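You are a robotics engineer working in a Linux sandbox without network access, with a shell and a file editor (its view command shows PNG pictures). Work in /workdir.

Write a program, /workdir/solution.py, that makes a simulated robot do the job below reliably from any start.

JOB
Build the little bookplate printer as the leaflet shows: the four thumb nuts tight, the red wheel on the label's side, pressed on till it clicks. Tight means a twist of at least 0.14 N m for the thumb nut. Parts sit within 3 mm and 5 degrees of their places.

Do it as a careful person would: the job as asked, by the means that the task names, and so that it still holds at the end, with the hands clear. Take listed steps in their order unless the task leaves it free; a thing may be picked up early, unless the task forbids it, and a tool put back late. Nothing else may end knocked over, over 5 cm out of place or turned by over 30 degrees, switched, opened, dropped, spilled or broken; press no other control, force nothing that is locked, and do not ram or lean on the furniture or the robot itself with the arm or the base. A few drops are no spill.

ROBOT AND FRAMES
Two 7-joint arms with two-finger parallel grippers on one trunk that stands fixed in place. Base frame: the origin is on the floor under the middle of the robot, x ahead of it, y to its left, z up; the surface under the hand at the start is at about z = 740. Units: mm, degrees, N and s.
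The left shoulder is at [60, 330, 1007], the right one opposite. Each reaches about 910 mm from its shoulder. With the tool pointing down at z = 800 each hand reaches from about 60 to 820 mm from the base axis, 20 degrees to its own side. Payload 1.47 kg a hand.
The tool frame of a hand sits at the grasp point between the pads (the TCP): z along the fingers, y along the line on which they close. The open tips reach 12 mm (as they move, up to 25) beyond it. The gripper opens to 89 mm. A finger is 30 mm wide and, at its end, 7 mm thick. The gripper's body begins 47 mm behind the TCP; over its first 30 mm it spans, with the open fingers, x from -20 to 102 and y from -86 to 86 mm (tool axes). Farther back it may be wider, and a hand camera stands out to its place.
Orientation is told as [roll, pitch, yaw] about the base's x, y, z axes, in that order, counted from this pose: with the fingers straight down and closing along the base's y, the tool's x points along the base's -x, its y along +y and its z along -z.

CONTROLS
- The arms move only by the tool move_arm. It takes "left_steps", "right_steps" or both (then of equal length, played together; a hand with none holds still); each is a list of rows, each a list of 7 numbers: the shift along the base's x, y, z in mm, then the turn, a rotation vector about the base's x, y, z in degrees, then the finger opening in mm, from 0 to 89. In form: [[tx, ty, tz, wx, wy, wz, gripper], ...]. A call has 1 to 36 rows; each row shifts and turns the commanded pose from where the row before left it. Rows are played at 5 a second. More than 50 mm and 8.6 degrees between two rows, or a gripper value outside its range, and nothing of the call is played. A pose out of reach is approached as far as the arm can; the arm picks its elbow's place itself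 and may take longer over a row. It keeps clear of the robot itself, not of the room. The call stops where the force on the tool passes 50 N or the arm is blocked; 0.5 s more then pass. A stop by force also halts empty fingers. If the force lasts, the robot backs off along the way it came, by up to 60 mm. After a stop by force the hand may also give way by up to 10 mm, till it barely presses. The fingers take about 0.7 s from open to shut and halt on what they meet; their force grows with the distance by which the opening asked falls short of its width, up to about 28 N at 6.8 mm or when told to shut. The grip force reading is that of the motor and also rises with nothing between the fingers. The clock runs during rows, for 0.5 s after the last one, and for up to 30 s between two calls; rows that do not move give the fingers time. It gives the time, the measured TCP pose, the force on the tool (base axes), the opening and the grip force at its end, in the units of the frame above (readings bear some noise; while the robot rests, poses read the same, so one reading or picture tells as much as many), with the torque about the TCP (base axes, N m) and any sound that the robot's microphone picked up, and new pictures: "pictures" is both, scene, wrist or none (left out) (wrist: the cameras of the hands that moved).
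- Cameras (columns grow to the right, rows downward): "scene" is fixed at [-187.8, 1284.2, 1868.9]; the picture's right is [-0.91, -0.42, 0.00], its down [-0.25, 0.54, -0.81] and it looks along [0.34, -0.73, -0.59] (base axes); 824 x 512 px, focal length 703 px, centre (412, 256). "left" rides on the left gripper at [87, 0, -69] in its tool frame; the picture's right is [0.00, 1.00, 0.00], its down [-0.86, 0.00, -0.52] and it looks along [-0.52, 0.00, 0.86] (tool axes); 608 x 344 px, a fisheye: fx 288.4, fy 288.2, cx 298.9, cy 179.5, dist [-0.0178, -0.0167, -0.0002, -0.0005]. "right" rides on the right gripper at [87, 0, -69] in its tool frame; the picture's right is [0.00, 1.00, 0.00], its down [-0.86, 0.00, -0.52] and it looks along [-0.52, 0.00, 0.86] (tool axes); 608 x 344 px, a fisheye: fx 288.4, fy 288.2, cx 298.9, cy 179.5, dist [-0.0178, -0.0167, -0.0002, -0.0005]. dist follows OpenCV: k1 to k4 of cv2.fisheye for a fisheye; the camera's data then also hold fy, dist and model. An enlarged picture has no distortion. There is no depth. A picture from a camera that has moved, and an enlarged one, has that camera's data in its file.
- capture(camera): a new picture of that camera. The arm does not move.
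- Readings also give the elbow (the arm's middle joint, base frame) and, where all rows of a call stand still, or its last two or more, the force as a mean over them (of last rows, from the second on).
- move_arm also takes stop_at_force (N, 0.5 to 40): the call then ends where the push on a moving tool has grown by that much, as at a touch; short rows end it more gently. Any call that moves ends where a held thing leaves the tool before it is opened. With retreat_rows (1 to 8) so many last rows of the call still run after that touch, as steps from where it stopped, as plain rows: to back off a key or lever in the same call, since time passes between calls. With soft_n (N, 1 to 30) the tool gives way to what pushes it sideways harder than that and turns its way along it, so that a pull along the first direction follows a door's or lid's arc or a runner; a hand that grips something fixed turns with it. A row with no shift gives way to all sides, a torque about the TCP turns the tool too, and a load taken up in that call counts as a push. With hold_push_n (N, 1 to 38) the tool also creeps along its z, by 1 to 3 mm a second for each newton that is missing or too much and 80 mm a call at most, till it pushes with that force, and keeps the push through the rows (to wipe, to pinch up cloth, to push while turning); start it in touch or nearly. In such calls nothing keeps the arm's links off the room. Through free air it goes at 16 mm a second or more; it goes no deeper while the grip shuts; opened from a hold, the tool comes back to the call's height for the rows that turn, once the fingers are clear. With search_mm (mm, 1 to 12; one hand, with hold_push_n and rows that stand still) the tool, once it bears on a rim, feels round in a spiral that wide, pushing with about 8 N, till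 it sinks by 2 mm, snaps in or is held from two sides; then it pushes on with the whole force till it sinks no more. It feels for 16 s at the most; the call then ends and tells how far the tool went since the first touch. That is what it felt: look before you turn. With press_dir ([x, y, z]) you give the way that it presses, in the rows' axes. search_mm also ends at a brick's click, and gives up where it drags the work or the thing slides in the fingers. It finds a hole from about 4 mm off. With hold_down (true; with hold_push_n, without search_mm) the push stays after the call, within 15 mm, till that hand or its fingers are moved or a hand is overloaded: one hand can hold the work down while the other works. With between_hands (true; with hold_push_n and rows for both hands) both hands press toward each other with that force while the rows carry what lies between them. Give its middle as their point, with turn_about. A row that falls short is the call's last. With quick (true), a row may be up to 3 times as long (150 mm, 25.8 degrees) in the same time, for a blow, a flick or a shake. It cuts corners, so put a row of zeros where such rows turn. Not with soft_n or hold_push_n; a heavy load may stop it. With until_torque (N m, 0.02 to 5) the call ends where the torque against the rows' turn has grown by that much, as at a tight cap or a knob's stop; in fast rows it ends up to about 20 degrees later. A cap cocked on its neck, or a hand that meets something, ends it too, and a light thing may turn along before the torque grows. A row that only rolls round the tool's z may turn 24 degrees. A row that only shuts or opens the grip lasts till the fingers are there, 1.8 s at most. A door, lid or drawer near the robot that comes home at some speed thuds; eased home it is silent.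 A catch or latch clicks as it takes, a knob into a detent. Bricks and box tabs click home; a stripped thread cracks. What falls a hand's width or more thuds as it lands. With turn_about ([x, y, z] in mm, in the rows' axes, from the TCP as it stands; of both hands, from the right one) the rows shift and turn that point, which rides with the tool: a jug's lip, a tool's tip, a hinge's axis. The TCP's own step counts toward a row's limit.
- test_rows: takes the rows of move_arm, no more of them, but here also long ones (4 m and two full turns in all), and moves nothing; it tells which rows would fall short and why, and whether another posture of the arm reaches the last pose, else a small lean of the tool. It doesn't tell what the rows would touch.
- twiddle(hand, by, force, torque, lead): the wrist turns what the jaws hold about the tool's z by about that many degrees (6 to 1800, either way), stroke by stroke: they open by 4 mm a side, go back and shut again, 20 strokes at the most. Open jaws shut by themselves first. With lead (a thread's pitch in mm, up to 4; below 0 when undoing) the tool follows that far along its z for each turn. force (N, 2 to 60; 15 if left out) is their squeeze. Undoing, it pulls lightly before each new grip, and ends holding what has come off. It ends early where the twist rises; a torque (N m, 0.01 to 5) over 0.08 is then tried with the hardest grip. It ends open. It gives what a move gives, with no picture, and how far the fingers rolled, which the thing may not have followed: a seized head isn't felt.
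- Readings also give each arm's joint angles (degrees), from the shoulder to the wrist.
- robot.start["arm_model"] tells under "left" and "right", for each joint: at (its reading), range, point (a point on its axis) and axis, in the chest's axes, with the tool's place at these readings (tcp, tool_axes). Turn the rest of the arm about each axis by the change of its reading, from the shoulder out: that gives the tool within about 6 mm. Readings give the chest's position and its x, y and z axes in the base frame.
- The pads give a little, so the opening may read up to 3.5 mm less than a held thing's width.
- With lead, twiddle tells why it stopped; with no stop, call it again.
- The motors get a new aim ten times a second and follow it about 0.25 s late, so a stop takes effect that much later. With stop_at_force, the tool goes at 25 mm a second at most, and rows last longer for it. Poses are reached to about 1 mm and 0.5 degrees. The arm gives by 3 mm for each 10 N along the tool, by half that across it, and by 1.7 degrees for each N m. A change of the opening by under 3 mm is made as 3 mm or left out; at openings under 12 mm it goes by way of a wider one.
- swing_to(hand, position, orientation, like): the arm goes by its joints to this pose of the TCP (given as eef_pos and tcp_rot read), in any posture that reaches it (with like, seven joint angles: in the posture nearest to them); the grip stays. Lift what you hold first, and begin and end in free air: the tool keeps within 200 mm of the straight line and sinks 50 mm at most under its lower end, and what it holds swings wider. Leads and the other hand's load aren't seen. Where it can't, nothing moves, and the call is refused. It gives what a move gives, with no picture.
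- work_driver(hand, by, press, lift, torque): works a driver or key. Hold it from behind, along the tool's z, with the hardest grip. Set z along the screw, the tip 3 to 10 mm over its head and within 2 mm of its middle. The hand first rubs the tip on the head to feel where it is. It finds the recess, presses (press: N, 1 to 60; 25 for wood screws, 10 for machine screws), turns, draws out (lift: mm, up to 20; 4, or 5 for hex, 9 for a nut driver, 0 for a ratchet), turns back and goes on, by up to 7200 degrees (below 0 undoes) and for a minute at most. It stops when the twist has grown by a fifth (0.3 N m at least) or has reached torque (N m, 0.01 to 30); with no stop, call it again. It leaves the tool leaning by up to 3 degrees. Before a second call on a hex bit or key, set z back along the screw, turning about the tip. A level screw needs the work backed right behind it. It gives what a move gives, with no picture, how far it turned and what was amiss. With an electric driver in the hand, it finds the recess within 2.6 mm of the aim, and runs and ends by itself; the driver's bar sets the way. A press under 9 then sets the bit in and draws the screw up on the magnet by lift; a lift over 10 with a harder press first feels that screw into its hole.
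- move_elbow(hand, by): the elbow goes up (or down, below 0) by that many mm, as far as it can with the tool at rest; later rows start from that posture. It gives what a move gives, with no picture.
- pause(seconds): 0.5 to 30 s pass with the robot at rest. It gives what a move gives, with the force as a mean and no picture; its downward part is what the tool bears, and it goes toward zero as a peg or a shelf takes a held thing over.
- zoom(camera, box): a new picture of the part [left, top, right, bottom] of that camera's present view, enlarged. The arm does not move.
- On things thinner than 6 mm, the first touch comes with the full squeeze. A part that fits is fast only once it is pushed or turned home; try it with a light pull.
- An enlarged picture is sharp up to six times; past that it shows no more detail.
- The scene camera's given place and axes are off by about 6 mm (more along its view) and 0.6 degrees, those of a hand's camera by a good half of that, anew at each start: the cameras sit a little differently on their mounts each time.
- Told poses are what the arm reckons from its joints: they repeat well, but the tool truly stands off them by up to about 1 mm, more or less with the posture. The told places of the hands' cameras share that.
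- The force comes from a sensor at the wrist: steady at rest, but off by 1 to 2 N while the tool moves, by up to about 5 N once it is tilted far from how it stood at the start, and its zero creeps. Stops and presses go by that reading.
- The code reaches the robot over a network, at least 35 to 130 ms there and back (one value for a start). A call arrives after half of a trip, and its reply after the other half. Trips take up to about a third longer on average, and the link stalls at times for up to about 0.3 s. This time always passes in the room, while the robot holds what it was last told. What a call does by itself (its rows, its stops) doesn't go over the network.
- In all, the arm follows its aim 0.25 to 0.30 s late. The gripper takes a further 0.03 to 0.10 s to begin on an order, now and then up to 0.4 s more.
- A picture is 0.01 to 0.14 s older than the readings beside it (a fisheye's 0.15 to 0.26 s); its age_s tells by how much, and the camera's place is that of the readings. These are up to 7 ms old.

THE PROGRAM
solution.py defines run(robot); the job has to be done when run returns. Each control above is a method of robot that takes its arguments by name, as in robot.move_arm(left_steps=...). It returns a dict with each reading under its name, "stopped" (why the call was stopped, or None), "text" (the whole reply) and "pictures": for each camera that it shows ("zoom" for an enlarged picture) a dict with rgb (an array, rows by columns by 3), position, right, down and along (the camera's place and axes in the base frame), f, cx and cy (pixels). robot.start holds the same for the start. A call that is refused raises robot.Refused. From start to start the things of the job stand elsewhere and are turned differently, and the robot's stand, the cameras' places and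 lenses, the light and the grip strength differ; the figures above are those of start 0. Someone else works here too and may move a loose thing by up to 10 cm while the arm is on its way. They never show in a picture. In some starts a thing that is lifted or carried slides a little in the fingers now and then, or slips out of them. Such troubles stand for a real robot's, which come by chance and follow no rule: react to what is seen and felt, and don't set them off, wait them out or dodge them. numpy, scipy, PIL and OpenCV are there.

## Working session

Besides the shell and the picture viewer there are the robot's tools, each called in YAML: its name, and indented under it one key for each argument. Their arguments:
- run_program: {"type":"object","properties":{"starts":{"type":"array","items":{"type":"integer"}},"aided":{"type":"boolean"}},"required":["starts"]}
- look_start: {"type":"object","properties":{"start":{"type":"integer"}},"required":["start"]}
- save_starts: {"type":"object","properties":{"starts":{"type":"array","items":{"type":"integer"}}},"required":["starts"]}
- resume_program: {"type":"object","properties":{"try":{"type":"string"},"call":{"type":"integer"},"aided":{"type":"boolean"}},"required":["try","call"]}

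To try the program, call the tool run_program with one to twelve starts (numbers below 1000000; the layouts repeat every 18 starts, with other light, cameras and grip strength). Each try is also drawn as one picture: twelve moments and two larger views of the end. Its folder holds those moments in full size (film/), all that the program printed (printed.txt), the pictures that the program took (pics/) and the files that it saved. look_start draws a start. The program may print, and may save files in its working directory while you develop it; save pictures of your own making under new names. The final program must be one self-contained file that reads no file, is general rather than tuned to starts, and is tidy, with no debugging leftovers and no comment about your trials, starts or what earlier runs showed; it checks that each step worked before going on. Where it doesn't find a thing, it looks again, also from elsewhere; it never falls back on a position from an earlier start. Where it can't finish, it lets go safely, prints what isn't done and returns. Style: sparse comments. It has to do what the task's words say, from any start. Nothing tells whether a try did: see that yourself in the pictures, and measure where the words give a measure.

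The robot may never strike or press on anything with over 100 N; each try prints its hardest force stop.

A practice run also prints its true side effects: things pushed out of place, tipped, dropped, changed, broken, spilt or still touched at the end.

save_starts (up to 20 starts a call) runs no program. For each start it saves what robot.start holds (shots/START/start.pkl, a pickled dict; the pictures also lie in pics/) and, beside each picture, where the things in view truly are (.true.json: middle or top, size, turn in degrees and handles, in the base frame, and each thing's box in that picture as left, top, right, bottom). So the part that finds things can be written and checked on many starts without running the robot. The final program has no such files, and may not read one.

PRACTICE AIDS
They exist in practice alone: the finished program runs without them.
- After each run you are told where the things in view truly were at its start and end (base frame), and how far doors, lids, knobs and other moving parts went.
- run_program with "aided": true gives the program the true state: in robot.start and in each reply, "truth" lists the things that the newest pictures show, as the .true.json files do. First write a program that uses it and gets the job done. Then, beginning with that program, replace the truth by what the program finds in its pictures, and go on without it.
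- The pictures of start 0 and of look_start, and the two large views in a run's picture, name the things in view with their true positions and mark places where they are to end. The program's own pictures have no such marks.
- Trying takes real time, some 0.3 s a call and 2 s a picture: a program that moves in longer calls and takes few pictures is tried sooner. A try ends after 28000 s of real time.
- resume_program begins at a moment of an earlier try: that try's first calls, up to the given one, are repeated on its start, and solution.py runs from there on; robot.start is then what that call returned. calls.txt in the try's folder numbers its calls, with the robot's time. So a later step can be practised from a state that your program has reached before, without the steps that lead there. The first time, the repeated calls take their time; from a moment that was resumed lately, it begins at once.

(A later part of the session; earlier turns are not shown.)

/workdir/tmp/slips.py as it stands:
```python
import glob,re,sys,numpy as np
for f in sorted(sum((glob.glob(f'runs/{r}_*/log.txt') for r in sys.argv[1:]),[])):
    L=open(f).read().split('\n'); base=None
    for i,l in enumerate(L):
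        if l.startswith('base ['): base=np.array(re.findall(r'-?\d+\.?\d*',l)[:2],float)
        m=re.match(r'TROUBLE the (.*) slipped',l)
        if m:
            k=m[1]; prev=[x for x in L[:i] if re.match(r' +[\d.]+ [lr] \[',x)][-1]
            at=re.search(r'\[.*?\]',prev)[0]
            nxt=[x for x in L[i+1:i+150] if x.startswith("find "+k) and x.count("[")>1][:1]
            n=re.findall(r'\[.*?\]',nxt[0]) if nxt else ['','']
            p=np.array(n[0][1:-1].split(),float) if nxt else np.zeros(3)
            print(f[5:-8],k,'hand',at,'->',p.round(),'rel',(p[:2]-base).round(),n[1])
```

```bash
cd /workdir && (OMP_NUM_THREADS=1 timeout 570 python3 tmp/mc.py 0 20 cap bearing:0 block:0 nut:0 "short roller" > tmp/o1.txt 2>&1 & OMP_NUM_THREADS=1 timeout 570 python3 tmp/mc.py 0 12 "long roller" plate felt wheel > tmp/o2.txt 2>&1; wait); cat tmp/o1.txt tmp/o2.txt | cut -c1-220; python3 tmp/slips.py 032; python3 tmp/slips.py 031;
```

```text
cap ok 20/20 asides [(0, 5), (1, 6), (2, 9)] time mean 4 max 13
  FAIL 0 2s bearing:0 seed 14 027_start64 bearing1 rest 0 at [654. 208. 760.] rel [-80.  72.] up [0. 0. 1.] yaw 101
bearing:0 ok 19/20 asides [(0, 15), (1, 4)] time mean 1 max 3
block:0 ok 20/20 asides [(0, 20)] time mean 0 max 0
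nut:0 ok 20/20 asides [(0, 17), (1, 3)] time mean 1 max 2
short roller ok 20/20 asides [(0, 19), (1, 1)] time mean 1 max 3
long roller ok 12/12 asides [(0, 12)] time mean 1 max 1
plate ok 12/12 asides [(0, 12)] time mean 0 max 0
felt ok 12/12 asides [(0, 12)] time mean 0 max 1
wheel ok 12/12 asides [(0, 8), (1, 4)] time mean 6 max 25
032_start1017 bearing hand [487.2  -4.5 916.1] -> [397.  92. 757.] rel [-54. 124.] [-0. -1.  0.]
032_start3007 block hand [568.4 284.3 835. ] -> [575. 284. 772.] rel [ 41. 345.] [0. 0. 1.]
032_start3007 cap hand [530.8  53.9 881.4] -> [508. 113. 757.] rel [-28. 174.] [ 0. -0.  1.]
032_start3009 bearing hand [527.9  -9.4 871.6] -> [0. 0. 0.] rel [-485.   10.] 
032_start3009 nut hand [493.7 264.7 818.1] -> [486. 329. 758.] rel [  2. 339.] [0. 0. 1.]
032_start3009 nut hand [458.5 170.7 820.3] -> [468. 227. 758.] rel [-17. 238.] [0. 0. 1.]
032_start3009 nut hand [455.8 122.9 855.5] -> [459. 160. 758.] rel [-26. 170.] [0. 0. 1.]
032_start4000 bearing hand [463.1 125.2 914.8] -> [484. 174. 788.] rel [  4. 101.] [ 0.74 -0.01  0.67]
032_start4000 nut hand [441.  462.3 805.1] -> [426. 455. 758.] rel [-54. 381.] [0. 0. 1.]
032_start4000 nut hand [460.2 319.7 805.4] -> [444. 386. 758.] rel [-36. 312.] [0. 0. 1.]
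032_start4003 bearing hand [527.7  49.3 878.2] -> [513.  64. 760.] rel [-71. 124.] [-0. -0.  1.]
032_start4006 block hand [568.1 314.  828.7] -> [567. 314. 772.] rel [-15. 185.] [-0. -0.  1.]
032_start4006 nut hand [374.3 359.9 803. ] -> [372. 360. 753.] rel [-210.  231.] [-1.  0. -0.]
031_start1021 bearing hand [539.9 272.  815.9] -> [540. 271. 760.] rel [-45. 182.] [-0.  0.  1.]
031_start1021 nut hand [461.5 288.9 805.5] -> [460. 290. 758.] rel [-125.  200.] [-0. -0.  1.]
031_start1023 bearing hand [688.1 -76.2 878.7] -> [722.  40. 760.] rel [ 76. 115.] [-0.  0.  1.]
```

```bash
cd /workdir && (OMP_NUM_THREADS=1 timeout 570 python3 tmp/mc.py 20 60 bearing:0 cap:0 nut:0,1 > tmp/o1.txt 2>&1 & OMP_NUM_THREADS=1 timeout 570 python3 tmp/mc.py 13 4 nut:1 > tmp/o2.txt 2>&1;  OMP_NUM_THREADS=1 timeout 470 python3 tmp/mc.py 0 15 nut:0:deck nut:1:deck bearing:0:deck cap:0:deck block:0:deck >> tmp/o2.txt 2>&1; wait); cat tmp/o1.txt tmp/o2.txt | cut -c1-220
```

```text
  FAIL 0 1s bearing:0 seed 24 030_start71 bearing1 rest 0 at [708.  77. 760.] rel [13. 73.] up [0. 0. 1.] yaw -85
bearing:0 ok 59/60 asides [(0, 43), (1, 16)] time mean 1 max 8
cap:0 ok 60/60 asides [(0, 58), (1, 2)] time mean 0 max 3
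  FAIL 0 1s nut:0,1 seed 61 031_start1008 nut1 rest 1 at [455.  24. 762.] rel [-84. -78.] up [0. 1. 0.] yaw -1
  FAIL 0 1s nut:0,1 seed 68 031_start1014 nut1 rest 1 at [537.  30. 762.] rel [-120.  -11.] up [0. 1. 0.] yaw 47
nut:0,1 ok 58/60 asides [(0, 24), (1, 33), (2, 1)] time mean 2 max 6
  FAIL 0 1s nut:1 seed 13 032_start4003 nut3 rest 1 at [550.  68. 762.] rel [-127.  -37.] up [0. 1. 0.] yaw 103
  FAIL 0 1s nut:1 seed 16 031_start1021 nut2 rest 1 at [654. 319. 762.] rel [-229.   68.] up [0. 1. 0.] yaw 8
nut:1 ok 2/4 asides [(1, 1), (2, 1)] time mean 2 max 5
  FAIL 0 1s nut:0:deck seed 1 031_start1009 nut2 rest 0 at [533. -15. 771.] rel [-44.  -2.] up [0. 0. 1.] yaw -14
  FAIL 0 1s nut:0:deck seed 2 032_start4001 nut1 rest 0 at [626.   7. 771.] rel [34. -8.] up [0. 0. 1.] yaw -12
  FAIL 0 1s nut:0:deck seed 4 032_start3007 nut3 rest 0 at [ 588. -119.  772.] rel [58. 53.] up [0. 0. 1.] yaw -11
  FAIL 0 2s nut:0:deck seed 5 031_start2032 nut3 rest 0 at [678.  -4. 771.] rel [95. 44.] up [0. 0. 1.] yaw 141
nut:0:deck ok 5/15 asides [(1, 5)] time mean 1 max 3
  FAIL 0 1s nut:1:deck seed 0 032_start4001 nut2 rest 1 at [647. -42. 776.] rel [83. 12.] up [0. 1. 0.] yaw -164
  FAIL 0 1s nut:1:deck seed 1 031_start1009 nut2 rest 1 at [533. -15. 776.] rel [-44.  -2.] up [0. 1. 0.] yaw -14
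  FAIL 0 1s nut:1:deck seed 2 032_start4001 nut1 rest 1 at [626.   7. 776.] rel [34. -8.] up [0. 1. 0.] yaw -12
  FAIL 0 1s nut:1:deck seed 4 032_start3007 nut3 rest 1 at [ 588. -119.  776.] rel [58. 53.] up [0. 1. 0.] yaw -11
nut:1:deck ok 4/15 asides [(1, 4)] time mean 2 max 7
  FAIL 0 2s bearing:0:deck seed 0 032_start4001 bearing1 rest 0 at [683. -38. 774.] rel [78. 48.] up [0. 0. 1.] yaw -154
  FAIL 0 1s bearing:0:deck seed 1 031_start1009 bearing1 rest 0 at [530. -65. 774.] rel [ 6. -4.] up [0. 0. 1.] yaw -129
  FAIL 0 1s bearing:0:deck seed 3 032_start4000 bearing1 rest 0 at [478.  86. 774.] rel [-13.  -2.] up [0. 0. 1.] yaw -96
  FAIL 0 1s bearing:0:deck seed 5 031_start2032 bearing1 rest 0 at [624. 113. 774.] rel [-23. -10.] up [0. 0. 1.] yaw 18
bearing:0:deck ok 7/15 asides [(0, 1), (1, 6)] time mean 3 max 9
  FAIL 0 1s cap:0:deck seed 0 032_start4001 cap1 rest 0 at [683. -37. 771.] rel [78. 48.] up [0. 0. 1.] yaw -154
  FAIL 0 1s cap:0:deck seed 6 031_start1008 cap1 rest 0 at [565.  -8. 771.] rel [-52.  30.] up [0. 0. 1.] yaw 2
  FAIL 0 1s cap:0:deck seed 9 031_start1008 cap1 rest 0 at [ 575. -143.  771.] rel [83. 40.] up [0. 0. 1.] yaw 10
  FAIL 0 2s cap:0:deck seed 10 032_start3009 cap1 rest 0 at [537.  70. 771.] rel [-80.  52.] up [0. 0. 1.] yaw 131
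cap:0:deck ok 8/15 asides [(1, 8)] time mean 2 max 6
block:0:deck ok 15/15 asides [(0, 8), (1, 7)] time mean 1 max 1
```

run_program:
  starts: [1017,5006,5016,5018,5021,5013,5019,5004,5017,5011]

```text
start 1017: the program ran to its end; ended at 1383 s after 398 calls; force stops 0; side effects: none; picture: runs/033_start1017/film.png
truly, at the start (base frame, mm): printer base middle [490.0, -35.0, 805.0], turned 89.0 degrees; lower bearing middle [442.0, 334.0, 760.0], turned 100.0 degrees; lower bearing middle [339.0, 410.0, 760.0], turned -34.0 degrees; side block middle [517.0, 387.0, 772.0], turned 73.0 degrees; side block middle [470.0, 175.0, 772.0], turned -90.0 degrees; bearing cap middle [357.0, 88.0, 757.0], turned 180.0 degrees; bearing cap middle [405.0, 175.0, 757.0], turned -90.0 degrees; short roller middle [500.0, -250.0, 767.0], turned -90.0 degrees; long roller middle [487.0, -175.0, 767.0], turned -90.0 degrees; bed plate middle [345.0, -270.0, 761.0], turned -90.0 degrees; felt pad middle [338.0, -10.0, 759.0], turned -90.0 degrees; thumb nut middle [414.0, 257.0, 755.0], turned 99.0 degrees; thumb nut middle [370.0, 270.0, 755.0], turned -21.0 degrees; thumb nut middle [355.0, 135.0, 755.0], turned -146.0 degrees; thumb nut middle [518.0, 175.0, 755.0], turned 23.0 degrees; hand wheel middle [527.0, -431.0, 763.0], turned 133.0 degrees
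truly, at the end (base frame, mm): printer base middle [448.0, -36.0, 805.0], turned 91.0 degrees; lower bearing middle [405.0, -37.0, 774.0], turned 90.0 degrees; lower bearing middle [491.0, -36.0, 774.0], turned -89.0 degrees; side block middle [491.0, -36.0, 808.0], turned -89.0 degrees; side block middle [404.0, -37.0, 808.0], turned -89.0 degrees; bearing cap middle [404.0, -37.0, 839.0], turned -89.0 degrees; bearing cap middle [491.0, -36.0, 839.0], turned -89.0 degrees; short roller middle [449.0, -36.0, 784.0], turned -89.0 degrees; long roller middle [458.0, -37.0, 830.0], turned 91.0 degrees; bed plate middle [449.0, -37.0, 805.0], turned -89.0 degrees; felt pad middle [448.0, -36.0, 811.0], turned -89.0 degrees; thumb nut middle [491.0, -5.0, 854.0], turned 72.0 degrees; thumb nut middle [405.0, -7.0, 854.0], turned -34.0 degrees; thumb nut middle [406.0, -67.0, 854.0], turned -156.0 degrees; thumb nut middle [492.0, -65.0, 854.0], turned -79.0 degrees; hand wheel middle [523.0, -36.0, 830.0], turned -89.0 degrees
The printer is built.

start 5006: the program ran to its end; ended at 1548 s after 475 calls; force stops 0; side effects: none; picture: runs/033_start5006/film.png
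truly, at the start (base frame, mm): printer base middle [609.0, -57.0, 805.0], turned 105.0 degrees; lower bearing middle [653.0, 143.0, 760.0], turned -176.0 degrees; lower bearing middle [538.0, 137.0, 760.0], turned 74.0 degrees; side block middle [708.0, 279.0, 772.0], turned 95.0 degrees; side block middle [447.0, 346.0, 772.0], turned 74.0 degrees; bearing cap middle [557.0, 367.0, 756.0], turned -97.0 degrees; bearing cap middle [506.0, 371.0, 756.0], turned -86.0 degrees; short roller middle [650.0, -300.0, 767.0], turned -90.0 degrees; long roller middle [637.0, -225.0, 767.0], turned -90.0 degrees; bed plate middle [495.0, -320.0, 761.0], turned -90.0 degrees; felt pad middle [488.0, -60.0, 759.0], turned -90.0 degrees; thumb nut middle [499.0, 218.0, 755.0], turned -74.0 degrees; thumb nut middle [432.0, 88.0, 751.0], turned -116.0 degrees; thumb nut middle [608.0, 354.0, 755.0], turned -38.0 degrees; thumb nut middle [658.0, 249.0, 755.0], turned 44.0 degrees; hand wheel middle [626.0, -445.0, 763.0], turned -92.0 degrees
truly, at the end (base frame, mm): printer base middle [594.0, -63.0, 805.0], turned 90.0 degrees; lower bearing middle [637.0, -63.0, 774.0], turned 90.0 degrees; lower bearing middle [551.0, -63.0, 774.0], turned 90.0 degrees; side block middle [638.0, -64.0, 808.0], turned 90.0 degrees; side block middle [551.0, -63.0, 808.0], turned -90.0 degrees; bearing cap middle [638.0, -64.0, 839.0], turned 89.0 degrees; bearing cap middle [551.0, -63.0, 839.0], turned 90.0 degrees; short roller middle [594.0, -63.0, 784.0], turned -90.0 degrees; long roller middle [604.0, -63.0, 830.0], turned 89.0 degrees; bed plate middle [594.0, -63.0, 805.0], turned 90.0 degrees; felt pad middle [594.0, -62.0, 811.0], turned -90.0 degrees; thumb nut middle [637.0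, -33.0, 854.0], turned -99.0 degrees; thumb nut middle [637.0, -93.0, 854.0], turned -156.0 degrees; thumb nut middle [551.0, -93.0, 854.0], turned -67.0 degrees; thumb nut middle [551.0, -33.0, 854.0], turned 82.0 degrees; hand wheel middle [670.0, -64.0, 830.0], turned 89.0 degrees
Trouble: the fingers missed the cap
The printer is built.

start 5016: the program ran to its end; ended at 1505 s after 515 calls; force stops 0; side effects: none; picture: runs/033_start5016/film.png
truly, at the start (base frame, mm): printer base middle [685.0, 40.0, 805.0], turned -90.0 degrees; lower bearing middle [740.0, 283.0, 760.0], turned 108.0 degrees; lower bearing middle [725.0, 403.0, 760.0], turned 173.0 degrees; side block middle [519.0, 332.0, 772.0], turned 172.0 degrees; side block middle [571.0, 135.0, 772.0], turned 158.0 degrees; bearing cap middle [658.0, 394.0, 757.0], turned -94.0 degrees; bearing cap middle [528.0, 482.0, 754.0], turned 151.0 degrees; short roller middle [700.0, -200.0, 767.0], turned -90.0 degrees; long roller middle [687.0, -125.0, 767.0], turned -90.0 degrees; bed plate middle [545.0, -220.0, 761.0], turned -90.0 degrees; felt pad middle [538.0, 40.0, 759.0], turned -90.0 degrees; thumb nut middle [625.0, 280.0, 755.0], turned 16.0 degrees; thumb nut middle [629.0, 192.0, 755.0], turned 2.0 degrees; thumb nut middle [672.0, 242.0, 755.0], turned -124.0 degrees; thumb nut middle [540.0, 424.0, 755.0], turned 179.0 degrees; hand wheel middle [713.0, -263.0, 763.0], turned -168.0 degrees
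truly, at the end (base frame, mm): printer base middle [646.0, 48.0, 805.0], turned -90.0 degrees; lower bearing middle [603.0, 48.0, 774.0], turned 91.0 degrees; lower bearing middle [689.0, 48.0, 774.0], turned 90.0 degrees; side block middle [690.0, 48.0, 808.0], turned 90.0 degrees; side block middle [603.0, 48.0, 808.0], turned -90.0 degrees; bearing cap middle [690.0, 48.0, 839.0], turned 90.0 degrees; bearing cap middle [603.0, 48.0, 839.0], turned 90.0 degrees; short roller middle [647.0, 48.0, 784.0], turned -90.0 degrees; long roller middle [636.0, 49.0, 830.0], turned -90.0 degrees; bed plate middle [646.0, 48.0, 805.0], turned -90.0 degrees; felt pad middle [648.0, 48.0, 811.0], turned -90.0 degrees; thumb nut middle [689.0, 77.0, 854.0], turned 7.0 degrees; thumb nut middle [603.0, 78.0, 854.0], turned 15.0 degrees; thumb nut middle [603.0, 18.0, 854.0], turned -143.0 degrees; thumb nut middle [689.0, 17.0, 854.0], turned 121.0 degrees; hand wheel middle [571.0, 49.0, 830.0], turned 90.0 degrees
Trouble: the bearing slipped out of the fingers
The printer is built.

start 5018: the program ran to its end; ended at 1231 s after 335 calls; force stops 0; side effects: none; picture: runs/033_start5018/film.png
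truly, at the start (base frame, mm): printer base middle [585.0, 40.0, 805.0], turned -90.0 degrees; lower bearing middle [535.0, 360.0, 760.0], turned 94.0 degrees; lower bearing middle [396.0, 391.0, 760.0], turned -86.0 degrees; side block middle [530.0, 268.0, 772.0], turned -44.0 degrees; side block middle [598.0, 299.0, 772.0], turned -80.0 degrees; bearing cap middle [574.0, 456.0, 757.0], turned -85.0 degrees; bearing cap middle [488.0, 151.0, 757.0], turned -86.0 degrees; short roller middle [600.0, -200.0, 767.0], turned -90.0 degrees; long roller middle [587.0, -125.0, 767.0], turned -90.0 degrees; bed plate middle [445.0, -220.0, 761.0], turned -90.0 degrees; felt pad middle [438.0, 40.0, 759.0], turned -90.0 degrees; thumb nut middle [635.0, 225.0, 755.0], turned -61.0 degrees; thumb nut middle [441.0, 167.0, 755.0], turned -76.0 degrees; thumb nut middle [374.0, 274.0, 746.0], turned -177.0 degrees; thumb nut middle [382.0, 196.0, 751.0], turned -65.0 degrees; hand wheel middle [617.0, -382.0, 763.0], turned 163.0 degrees
truly, at the end (base frame, mm): printer base middle [586.0, 40.0, 805.0], turned -90.0 degrees; lower bearing middle [543.0, 40.0, 774.0], turned -90.0 degrees; lower bearing middle [629.0, 40.0, 774.0], turned 90.0 degrees; side block middle [629.0, 40.0, 808.0], turned -90.0 degrees; side block middle [543.0, 41.0, 808.0], turned -90.0 degrees; bearing cap middle [543.0, 41.0, 839.0], turned 90.0 degrees; bearing cap middle [629.0, 40.0, 839.0], turned -90.0 degrees; short roller middle [587.0, 40.0, 784.0], turned -90.0 degrees; long roller middle [576.0, 41.0, 830.0], turned -90.0 degrees; bed plate middle [586.0, 40.0, 805.0], turned -90.0 degrees; felt pad middle [586.0, 40.0, 811.0], turned -90.0 degrees; thumb nut middle [543.0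, 10.0, 854.0], turned -9.0 degrees; thumb nut middle [629.0, 70.0, 854.0], turned -62.0 degrees; thumb nut middle [543.0, 70.0, 854.0], turned 34.0 degrees; thumb nut middle [629.0, 10.0, 854.0], turned -98.0 degrees; hand wheel middle [510.0, 41.0, 830.0], turned -90.0 degrees
The printer is built.

start 5021: the program ran to its end; ended at 1318 s after 386 calls; force stops 0; side effects: none; picture: runs/033_start5021/film.png
truly, at the start (base frame, mm): printer base middle [635.0, 90.0, 805.0], turned -90.0 degrees; lower bearing middle [685.0, 275.0, 760.0], turned -90.0 degrees; lower bearing middle [508.0, 423.0, 760.0], turned 163.0 degrees; side block middle [685.0, 395.0, 772.0], turned -90.0 degrees; side block middle [648.0, 300.0, 772.0], turned -90.0 degrees; bearing cap middle [621.0, 412.0, 757.0], turned -168.0 degrees; bearing cap middle [587.0, 309.0, 757.0], turned -95.0 degrees; short roller middle [650.0, -150.0, 767.0], turned -90.0 degrees; long roller middle [637.0, -75.0, 767.0], turned -90.0 degrees; bed plate middle [495.0, -170.0, 761.0], turned -90.0 degrees; felt pad middle [488.0, 90.0, 759.0], turned -90.0 degrees; thumb nut middle [503.0, 310.0, 755.0], turned -140.0 degrees; thumb nut middle [429.0, 430.0, 748.0], turned -138.0 degrees; thumb nut middle [511.0, 476.0, 755.0], turned -4.0 degrees; thumb nut middle [443.0, 299.0, 755.0], turned 139.0 degrees; hand wheel middle [685.0, -308.0, 763.0], turned 84.0 degrees
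truly, at the end (base frame, mm): printer base middle [635.0, 90.0, 805.0], turned -90.0 degrees; lower bearing middle [592.0, 91.0, 774.0], turned 90.0 degrees; lower bearing middle [678.0, 91.0, 774.0], turned 90.0 degrees; side block middle [593.0, 91.0, 808.0], turned 90.0 degrees; side block middle [679.0, 90.0, 808.0], turned 90.0 degrees; bearing cap middle [679.0, 90.0, 839.0], turned 90.0 degrees; bearing cap middle [592.0, 91.0, 839.0], turned 90.0 degrees; short roller middle [636.0, 91.0, 784.0], turned -91.0 degrees; long roller middle [625.0, 91.0, 830.0], turned -90.0 degrees; bed plate middle [635.0, 90.0, 805.0], turned -90.0 degrees; felt pad middle [634.0, 90.0, 811.0], turned -90.0 degrees; thumb nut middle [678.0, 120.0, 854.0], turned -154.0 degrees; thumb nut middle [592.0, 120.0, 854.0], turned -156.0 degrees; thumb nut middle [678.0, 60.0, 854.0], turned -48.0 degrees; thumb nut middle [592.0, 60.0, 854.0], turned 109.0 degrees; hand wheel middle [560.0, 92.0, 830.0], turned -90.0 degrees
Trouble: the fingers met something
Trouble: the fingers missed the cap
The printer is built.

start 5013: the program ran to its end; ended at 1345 s after 408 calls; force stops 0; side effects: none; picture: runs/033_start5013/film.png
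truly, at the start (base frame, mm): printer base middle [490.0, -35.0, 805.0], turned 89.0 degrees; lower bearing middle [442.0, 334.0, 760.0], turned 100.0 degrees; lower bearing middle [339.0, 410.0, 760.0], turned -34.0 degrees; side block middle [517.0, 387.0, 772.0], turned 73.0 degrees; side block middle [470.0, 175.0, 772.0], turned -90.0 degrees; bearing cap middle [357.0, 88.0, 757.0], turned 180.0 degrees; bearing cap middle [405.0, 175.0, 757.0], turned -90.0 degrees; short roller middle [500.0, -250.0, 767.0], turned -90.0 degrees; long roller middle [487.0, -175.0, 767.0], turned -90.0 degrees; bed plate middle [345.0, -270.0, 761.0], turned -90.0 degrees; felt pad middle [338.0, -10.0, 759.0], turned -90.0 degrees; thumb nut middle [414.0, 257.0, 755.0], turned 99.0 degrees; thumb nut middle [370.0, 270.0, 755.0], turned -21.0 degrees; thumb nut middle [355.0, 135.0, 755.0], turned -146.0 degrees; thumb nut middle [518.0, 175.0, 755.0], turned 23.0 degrees; hand wheel middle [527.0, -431.0, 763.0], turned 133.0 degrees
truly, at the end (base frame, mm): printer base middle [446.0, -31.0, 805.0], turned 90.0 degrees; lower bearing middle [403.0, -30.0, 774.0], turned 90.0 degrees; lower bearing middle [489.0, -30.0, 774.0], turned -90.0 degrees; side block middle [490.0, -31.0, 808.0], turned -90.0 degrees; side block middle [403.0, -31.0, 808.0], turned -90.0 degrees; bearing cap middle [403.0, -31.0, 839.0], turned 90.0 degrees; bearing cap middle [490.0, -31.0, 839.0], turned -90.0 degrees; short roller middle [447.0, -31.0, 784.0], turned -90.0 degrees; long roller middle [456.0, -32.0, 830.0], turned 90.0 degrees; bed plate middle [446.0, -31.0, 805.0], turned -90.0 degrees; felt pad middle [446.0, -32.0, 811.0], turned -90.0 degrees; thumb nut middle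 [489.0, -1.0, 854.0], turned 70.0 degrees; thumb nut middle [403.0, -1.0, 854.0], turned -34.0 degrees; thumb nut middle [403.0, -61.0, 854.0], turned -156.0 degrees; thumb nut middle [489.0, -61.0, 854.0], turned -4.0 degrees; hand wheel middle [522.0, -32.0, 830.0], turned -90.0 degrees
The printer is built.

start 5019: the program ran to its end; ended at 1407 s after 408 calls; force stops 0; side effects: none; picture: runs/033_start5019/film.png
truly, at the start (base frame, mm): printer base middle [685.0, -60.0, 805.0], turned -90.0 degrees; lower bearing middle [735.0, 125.0, 760.0], turned -90.0 degrees; lower bearing middle [621.0, 178.0, 760.0], turned -63.0 degrees; side block middle [712.0, 234.0, 772.0], turned -137.0 degrees; side block middle [670.0, 125.0, 772.0], turned -90.0 degrees; bearing cap middle [529.0, 258.0, 757.0], turned 86.0 degrees; bearing cap middle [628.0, 345.0, 757.0], turned -104.0 degrees; short roller middle [700.0, -300.0, 767.0], turned -90.0 degrees; long roller middle [687.0, -225.0, 767.0], turned -90.0 degrees; bed plate middle [545.0, -320.0, 761.0], turned -90.0 degrees; felt pad middle [538.0, -60.0, 759.0], turned -90.0 degrees; thumb nut middle [695.0, 344.0, 755.0], turned -19.0 degrees; thumb nut middle [525.0, 352.0, 755.0], turned -111.0 degrees; thumb nut middle [622.0, 104.0, 755.0], turned -3.0 degrees; thumb nut middle [577.0, 336.0, 755.0], turned 53.0 degrees; hand wheel middle [663.0, -399.0, 763.0], turned -44.0 degrees
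truly, at the end (base frame, mm): printer base middle [645.0, -70.0, 805.0], turned -90.0 degrees; lower bearing middle [689.0, -70.0, 774.0], turned 90.0 degrees; lower bearing middle [602.0, -71.0, 774.0], turned -90.0 degrees; side block middle [689.0, -71.0, 808.0], turned 90.0 degrees; side block middle [602.0, -71.0, 808.0], turned -89.0 degrees; bearing cap middle [689.0, -71.0, 839.0], turned 90.0 degrees; bearing cap middle [602.0, -71.0, 839.0], turned 91.0 degrees; short roller middle [646.0, -71.0, 784.0], turned -90.0 degrees; long roller middle [635.0, -71.0, 830.0], turned -89.0 degrees; bed plate middle [645.0, -71.0, 805.0], turned 90.0 degrees; felt pad middle [645.0, -70.0, 811.0], turned -90.0 degrees; thumb nut middle [688.0, -100.0, 854.0], turned -8.0 degrees; thumb nut middle [602.0, -40.0, 854.0], turned -142.0 degrees; thumb nut middle [688.0, -40.0, 854.0], turned -16.0 degrees; thumb nut middle [602.0, -100.0, 854.0], turned 23.0 degrees; hand wheel middle [570.0, -72.0, 830.0], turned 91.0 degrees
The printer is built.

start 5004: the program ran to its end; ended at 1289 s after 384 calls; force stops 0; side effects: none; picture: runs/033_start5004/film.png
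truly, at the start (base frame, mm): printer base middle [535.0, -60.0, 805.0], turned -90.0 degrees; lower bearing middle [535.0, 78.0, 760.0], turned -171.0 degrees; lower bearing middle [446.0, 288.0, 760.0], turned -40.0 degrees; side block middle [585.0, 245.0, 772.0], turned -90.0 degrees; side block middle [383.0, 89.0, 772.0], turned 55.0 degrees; bearing cap middle [398.0, 392.0, 748.0], turned -1.0 degrees; bearing cap middle [504.0, 150.0, 757.0], turned -45.0 degrees; short roller middle [550.0, -300.0, 767.0], turned -90.0 degrees; long roller middle [537.0, -225.0, 767.0], turned -90.0 degrees; bed plate middle [395.0, -320.0, 761.0], turned -90.0 degrees; felt pad middle [388.0, -60.0, 759.0], turned -90.0 degrees; thumb nut middle [441.0, 48.0, 755.0], turned -90.0 degrees; thumb nut middle [353.0, 168.0, 755.0], turned -169.0 degrees; thumb nut middle [332.0, 295.0, 750.0], turned -38.0 degrees; thumb nut middle [575.0, 338.0, 755.0], turned 65.0 degrees; hand wheel middle [600.0, -422.0, 763.0], turned 67.0 degrees
truly, at the end (base frame, mm): printer base middle [535.0, -60.0, 805.0], turned -90.0 degrees; lower bearing middle [492.0, -60.0, 774.0], turned 90.0 degrees; lower bearing middle [579.0, -60.0, 774.0], turned -90.0 degrees; side block middle [493.0, -60.0, 808.0], turned -90.0 degrees; side block middle [579.0, -60.0, 808.0], turned 90.0 degrees; bearing cap middle [492.0, -60.0, 839.0], turned -90.0 degrees; bearing cap middle [579.0, -59.0, 839.0], turned -90.0 degrees; short roller middle [537.0, -60.0, 784.0], turned -90.0 degrees; long roller middle [526.0, -59.0, 830.0], turned -90.0 degrees; bed plate middle [536.0, -59.0, 805.0], turned -90.0 degrees; felt pad middle [535.0, -60.0, 811.0], turned -90.0 degrees; thumb nut middle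 [492.0, -90.0, 854.0], turned -113.0 degrees; thumb nut middle [579.0, -30.0, 854.0], turned -169.0 degrees; thumb nut middle [493.0, -30.0, 854.0], turned -142.0 degrees; thumb nut middle [578.0, -90.0, 854.0], turned -115.0 degrees; hand wheel middle [460.0, -59.0, 830.0], turned 90.0 degrees
Trouble: the fingers missed the cap
The printer is built.

start 5017: the program ran to its end; ended at 1451 s after 407 calls; force stops 0; side effects: none; picture: runs/033_start5017/film.png
truly, at the start (base frame, mm): printer base middle [585.0, 90.0, 805.0], turned -90.0 degrees; lower bearing middle [385.0, 443.0, 759.0], turned 116.0 degrees; lower bearing middle [530.0, 517.0, 760.0], turned 175.0 degrees; side block middle [571.0, 464.0, 772.0], turned -180.0 degrees; side block middle [462.0, 183.0, 772.0], turned 18.0 degrees; bearing cap middle [568.0, 341.0, 757.0], turned -5.0 degrees; bearing cap middle [459.0, 373.0, 757.0], turned 102.0 degrees; short roller middle [600.0, -150.0, 767.0], turned -90.0 degrees; long roller middle [587.0, -75.0, 767.0], turned -90.0 degrees; bed plate middle [445.0, -170.0, 761.0], turned -90.0 degrees; felt pad middle [438.0, 90.0, 759.0], turned -90.0 degrees; thumb nut middle [403.0, 348.0, 755.0], turned -46.0 degrees; thumb nut middle [623.0, 412.0, 755.0], turned -131.0 degrees; thumb nut middle [428.0, 529.0, 748.0], turned -104.0 degrees; thumb nut middle [461.0, 289.0, 755.0], turned 125.0 degrees; hand wheel middle [665.0, -228.0, 763.0], turned 53.0 degrees
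truly, at the end (base frame, mm): printer base middle [586.0, 91.0, 805.0], turned -90.0 degrees; lower bearing middle [542.0, 91.0, 774.0], turned 90.0 degrees; lower bearing middle [629.0, 90.0, 774.0], turned 90.0 degrees; side block middle [629.0, 91.0, 808.0], turned 90.0 degrees; side block middle [543.0, 91.0, 808.0], turned 91.0 degrees; bearing cap middle [629.0, 91.0, 839.0], turned -90.0 degrees; bearing cap middle [542.0, 91.0, 839.0], turned 91.0 degrees; short roller middle [587.0, 91.0, 784.0], turned -91.0 degrees; long roller middle [576.0, 91.0, 830.0], turned -90.0 degrees; bed plate middle [585.0, 91.0, 805.0], turned -90.0 degrees; felt pad middle [586.0, 90.0, 811.0], turned -90.0 degrees; thumb nut middle [629.0, 121.0, 854.0], turned -62.0 degrees; thumb nut middle [629.0, 61.0, 854.0], turned 62.0 degrees; thumb nut middle [543.0, 121.0, 854.0], turned -175.0 degrees; thumb nut middle [543.0, 61.0, 854.0], turned 93.0 degrees; hand wheel middle [511.0, 92.0, 830.0], turned 90.0 degrees
Trouble: the base is not where it was
The printer is built.

start 5011: the program ran to its end; ended at 1224 s after 336 calls; force stops 0; side effects: none; picture: runs/033_start5011/film.png
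truly, at the start (base frame, mm): printer base middle [585.0, -60.0, 805.0], turned -90.0 degrees; lower bearing middle [635.0, 125.0, 760.0], turned -90.0 degrees; lower bearing middle [480.0, 100.0, 760.0], turned 45.0 degrees; side block middle [622.0, 284.0, 772.0], turned 55.0 degrees; side block middle [596.0, 109.0, 772.0], turned -77.0 degrees; bearing cap middle [545.0, 194.0, 757.0], turned 84.0 degrees; bearing cap middle [376.0, 252.0, 748.0], turned 87.0 degrees; short roller middle [600.0, -300.0, 767.0], turned -90.0 degrees; long roller middle [587.0, -225.0, 767.0], turned -90.0 degrees; bed plate middle [445.0, -320.0, 761.0], turned -90.0 degrees; felt pad middle [438.0, -60.0, 759.0], turned -90.0 degrees; thumb nut middle [540.0, 295.0, 755.0], turned -83.0 degrees; thumb nut middle [477.0, 206.0, 755.0], turned -42.0 degrees; thumb nut middle [489.0, 330.0, 755.0], turned -63.0 degrees; thumb nut middle [401.0, 112.0, 755.0], turned -22.0 degrees; hand wheel middle [526.0, -432.0, 763.0], turned -156.0 degrees
truly, at the end (base frame, mm): printer base middle [585.0, -60.0, 805.0], turned -90.0 degrees; lower bearing middle [542.0, -60.0, 774.0], turned -91.0 degrees; lower bearing middle [628.0, -60.0, 774.0], turned 90.0 degrees; side block middle [629.0, -60.0, 808.0], turned -90.0 degrees; side block middle [543.0, -60.0, 808.0], turned -90.0 degrees; bearing cap middle [629.0, -60.0, 839.0], turned 90.0 degrees; bearing cap middle [542.0, -60.0, 839.0], turned -90.0 degrees; short roller middle [586.0, -60.0, 784.0], turned -90.0 degrees; long roller middle [576.0, -59.0, 830.0], turned -90.0 degrees; bed plate middle [586.0, -61.0, 805.0], turned 90.0 degrees; felt pad middle [585.0, -59.0, 811.0], turned -90.0 degrees; thumb nut middle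 [542.0, -90.0, 854.0], turned -111.0 degrees; thumb nut middle [628.0, -90.0, 854.0], turned -88.0 degrees; thumb nut middle [542.0, -30.0, 854.0], turned -98.0 degrees; thumb nut middle [628.0, -30.0, 854.0], turned -52.0 degrees; hand wheel middle [510.0, -59.0, 830.0], turned -90.0 degrees
The printer is built.
```

View /workdir/runs/033_start5016/film.png

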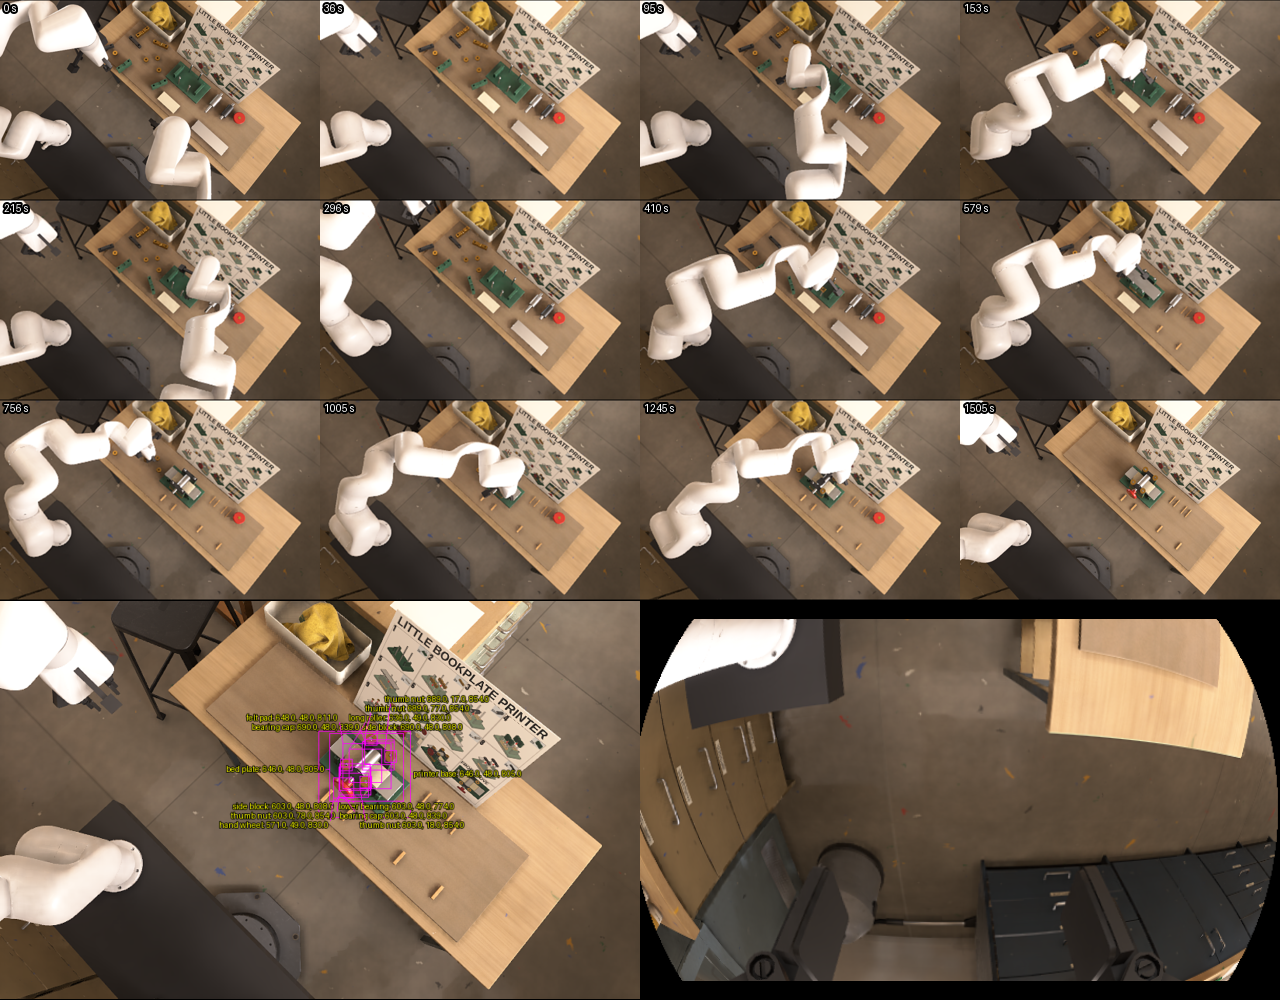

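```bash
cd /workdir && for s in 5006 5021 5004 5017; do echo "== $s"; grep -n -B14 TROUBLE runs/033_start$s/log.txt | grep -v "settle\|travel" | cut -c1-200; done
```

```text
== 5006
510-plan cap ('6.6', array([506.58, 371.61, 755.22]), 'left', array([-0. ,  0. , 24.7]), array([ 0.,  0., -1.]), (30, 30), 90)
512-    555.6 r [ 330.  -480.5 1059.7] yaw -89.9 [0.1 0.2] F [ 0.3  0.1 -0.3] M [-0.01  0.06  0.  ] gap 46.5 q [-138   56  137  129  -34   96  -81] 
513-swing right [-138.5   55.6  136.9  128.9  -34.4   96.4  -81. ]
514-    559.5 r [ 330.1 -480.2 1059.7] yaw 269.8 [ 0.1 -0. ] F [ 0.1 -0.1 -0.1] M [0.01 0.03 0.01] gap 46.5 q [ -15  -34  -10  132   -6   82 -113] 
516-    566.4 l [505.7 388.4 848. ] yaw -86.3 [  0.49 -10.7 ] F [-0.2  0.1  0. ] M [-0.01 -0.04  0.  ] gap 30.0 q [-30   7  19 130  12  45  74] 
517-  view 74 left [505.7 388.4 848. ] 30.0
519-look cap [506.13 373.13 756.94] [-0.46  1.52  1.72] [ 0.54  0.52 -0.2 ] 0.91 False
520-    568.4 l [505.2 381.3 804.7] yaw -85.9 [-0.3 -9.5] F [-0.2  0.1  0.1] M [-0.01 -0.03  0.01] gap 30.0 q [-33  13  23 132   7  38  78] 
521-    570.1 l [505.6 377.4 781.2] yaw -86.0 [ -0.2 -10. ] F [-0.1  0.1  0.3] M [-0.01 -0.03  0.  ] gap 30.0 q [-32  17  22 132   7  34  78] 
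522-    571.6 l [505.7 377.4 781.3] yaw -86.0 [ 0.3 -9.8] F [-0.1  0.3  0.3] M [-0.03 -0.03  0.  ] gap 6.5 q [-32  16  22 133   7  33  78] 
523-    572.9 l [505.7 377.3 781.3] yaw -86.0 [ 0.3 -9.8] F [-0.1  0.1  0.2] M [ 0.01 -0.02  0.  ] gap 30.5 q [-32  16  22 133   7  33  78] 
524:TROUBLE the fingers missed the cap
== 5021
134-  view 17 left [675.3  89.7 916.2] 29.5
135-base [634.16  89.61 749.  ] [ -0.06   0.01 -89.93] 0.93
136-  view 18 left [675.3  89.7 916.2] 29.5
137-check bearing [-0.36 -0.25  0.  ] [-0.    0.   -0.31] 0.92
138-STATE bearing1 clock 112.1
139-===== bearing
140-plan bearing ('10.1', array([683.96, 274.66, 760.  ]), 'left', array([-0. ,  0. , 27.7]), array([ 0.,  0., -1.]), (30, 30), 90)
142-    119.2 l [685.2 274.  858.8] yaw 269.7 [0.  0.1] F [-0.1 -0.2 -0.2] M [ 0.02 -0.02  0.  ] gap 29.5 q [ 20  38 -21  83  14  61  87] 
143-  view 19 left [685.2 274.  858.8] 29.5
145-look bearing [684.65 274.72 760.  ] [0.69 0.06 0.  ] [-0.   -0.    0.18] 0.92 True
146-    121.0 l [684.4 275.4 811.3] yaw -89.8 [0.  0.1] F [0.3 0.2 1.6] M [0.02 0.06 0.  ] gap 29.5 q [ 20  42 -20  86  16  55  86] 
147-    122.2 l [684.7 274.7 809. ] yaw -89.8 [-0.2  0.2] F [-1.1 -0.3 -1.7] M [ 0.05 -0.12 -0.01] gap 29.5 q [ 20  42 -20  86  16  55  86] stopped in row 3 (left hand): the force on the tool changed 
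148:TROUBLE the fingers met something
--
443-STATE long_roller1 clock 408.7
444-===== cap
445-plan cap ('4.8', array([619.81, 411.13, 757.  ]), 'left', array([ 0. ,  0. , 22.2]), array([ 0.,  0., -1.]), (30, 30), 90)
447-    415.5 r [ 328.4 -480.1 1058.9] yaw -89.9 [-0.2  0.1] F [ 0.2  0.  -0.6] M [0.02 0.01 0.  ] gap 46.5 q [ -30  -33    0  132    0   82 -119] 
449-    420.1 l [619.6 410.8 849.5] yaw 192.1 [0.1 0.1] F [-0.4  0.2 -0.2] M [-0.03 -0.06  0.  ] gap 29.5 q [-10  25   2 103  -1  51   4] 
450-  view 69 left [619.6 410.8 849.5] 29.5
452-look cap [620.79 411.48 757.  ] [0.98 0.35 0.  ] [-0.    0.   -0.04] 0.97 True
453-    421.9 l [620.8 412.2 802.6] yaw 192.1 [ 0.1 -0.3] F [-0.7  0.4 -0.4] M [-0.05 -0.11  0.  ] gap 29.5 q [-10  30   1 104  -1  46   4] 
454-    423.5 l [621.2 411.2 779.7] yaw 192.6 [-0.2  0.2] F [-0.6  0.2 -0.7] M [-0.03 -0.1   0.  ] gap 29.5 q [ -9  32   1 105  -1  42   5] 
455-    424.9 l [621.3 411.3 779.7] yaw 192.6 [-0.2  0.2] F [-0.8  0.2 -0.9] M [-0.02 -0.12  0.  ] gap 7.5 q [ -9  32   1 105  -1  42   5] 
456-    426.2 l [621.3 411.3 779.7] yaw 192.6 [-0.2  0.2] F [-0.9  0.2 -1. ] M [-0.03 -0.13  0.  ] gap 29.5 q [ -9  32   1 105  -1  42   5] 
457:TROUBLE the fingers missed the cap
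== 5004
382-STATE long_roller1 clock 358.1
383-===== cap
384-plan cap ('4.7', array([502.62, 148.96, 757.  ]), 'left', array([ 0. ,  0. , 22.2]), array([ 0.,  0., -1.]), (30, 30), 90)
386-    363.5 r [ 329.7 -479.8 1060.2] yaw 269.7 [-0.4 -0.1] F [-0.4  0.4 -0.1] M [-0.07 -0.06  0.  ] gap 46.2 q [ 29 -47 -38 130 -27  91 -89] 
388-    367.9 l [502.6 149.  849.1] yaw 135.2 [0.1 0.2] F [-0.1  0.3  0.1] M [-0.04  0.   -0.01] gap 30.0 q [ 16  11   6 125  -1  44 -22] 
389-  view 61 left [502.6 149.  849.1] 30.0
391-look cap [503.59 148.63 757.  ] [ 0.97 -0.33  0.  ] [-0.   -0.    0.21] 0.97 True
392-    369.7 l [503.4 148.1 803.1] yaw 135.3 [-0.2  0.1] F [-0.1  0.1  0.2] M [-0.02 -0.01  0.  ] gap 30.0 q [ 17  16   6 126  -3  38 -20] 
393-    371.3 l [503.8 148.8 780.1] yaw 135.3 [-0.2  0.1] F [0.  0.1 0.4] M [-0.01  0.    0.  ] gap 30.0 q [ 17  19   5 127  -3  34 -20] 
394-    372.7 l [503.7 148.8 779.9] yaw 135.3 [ 0.3 -0.1] F [0.1 0.1 0.1] M [-0.02  0.02 -0.01] gap 5.9 q [ 16  20   6 126  -3  35 -21] 
395-    374.1 l [503.7 148.8 779.9] yaw 135.3 [ 0.3 -0.1] F [0. 0. 0.] M [0.   0.01 0.  ] gap 30.0 q [ 16  20   6 126  -3  35 -21] 
396:TROUBLE the fingers missed the cap
== 5017
431-    447.8 l [584.5  -6.8 824.1] yaw 89.2 [0.1 0. ] F [-0.2  0.1 -0.7] M [-0.01 -0.02  0.  ] gap 69.5 q [  7  44  34  86 -27  59 -43] 
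432-    449.1 l [584.4  -6.8 824.2] yaw 89.3 [ 0.1 -0. ] F [-0.3 -0.1 -0.7] M [-0.01 -0.03  0.  ] gap 55.9 q [  7  44  34  86 -27  59 -43] 
433-    450.2 l [584.7  -5.4 823.9] yaw 89.3 [0.1 0.1] F [ 0.   0.3 -0.6] M [-0.15 -0.01  0.03] gap 55.9 q [  7  44  34  86 -27  59 -43] 
434-drawn plate [ 0.03 -0.12 -0.82] 55.9
435-    451.1 l [584.5  -5.3 824. ] yaw 89.8 [-0.2 -0. ] F [ 0.1  0.3 -2.2] M [-0.2   0.01 -0.04] gap 55.9 q [  7  43  34  86 -27  58 -42] 
436-drawn plate [-0.17 -0.02 -0.72] 55.9
437-    452.4 l [584.4  -5.4 824.9] yaw 89.8 [-0.2 -0. ] F [ 0.3  0.2 -0.4] M [-0.03  0.05 -0.01] gap 69.5 q [  7  43  34  86 -27  59 -42] 
438-    454.5 l [584.7  -5.6 915.2] yaw 89.7 [-0.  -0.3] F [-0.1  0.2 -0.5] M [-0.03  0.    0.01] gap 69.5 q [  7  38  36  80 -23  70 -45] 
440-    459.5 l [ 328.9  480.4 1059.5] yaw 89.7 [-0.1 -0.2] F [ 0.2  0.  -0.7] M [0.   0.04 0.  ] gap 69.5 q [ -32  -34    2  132    1   81 -121] 
442-    464.6 r [542.9  84.9 960.6] yaw -0.7 [0.  3.1] F [-0.5  0.4  0.2] M [-0.05 -0.08  0.  ] gap 88.5 q [  21   41   31   64  -18   82 -130] 
443-  view 64 right [542.9  84.9 960.6] 88.5
444-base [582.86  90.73 748.79] [ -0.04   0.02 -89.84] 0.49
445:TROUBLE the base is not where it was
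```

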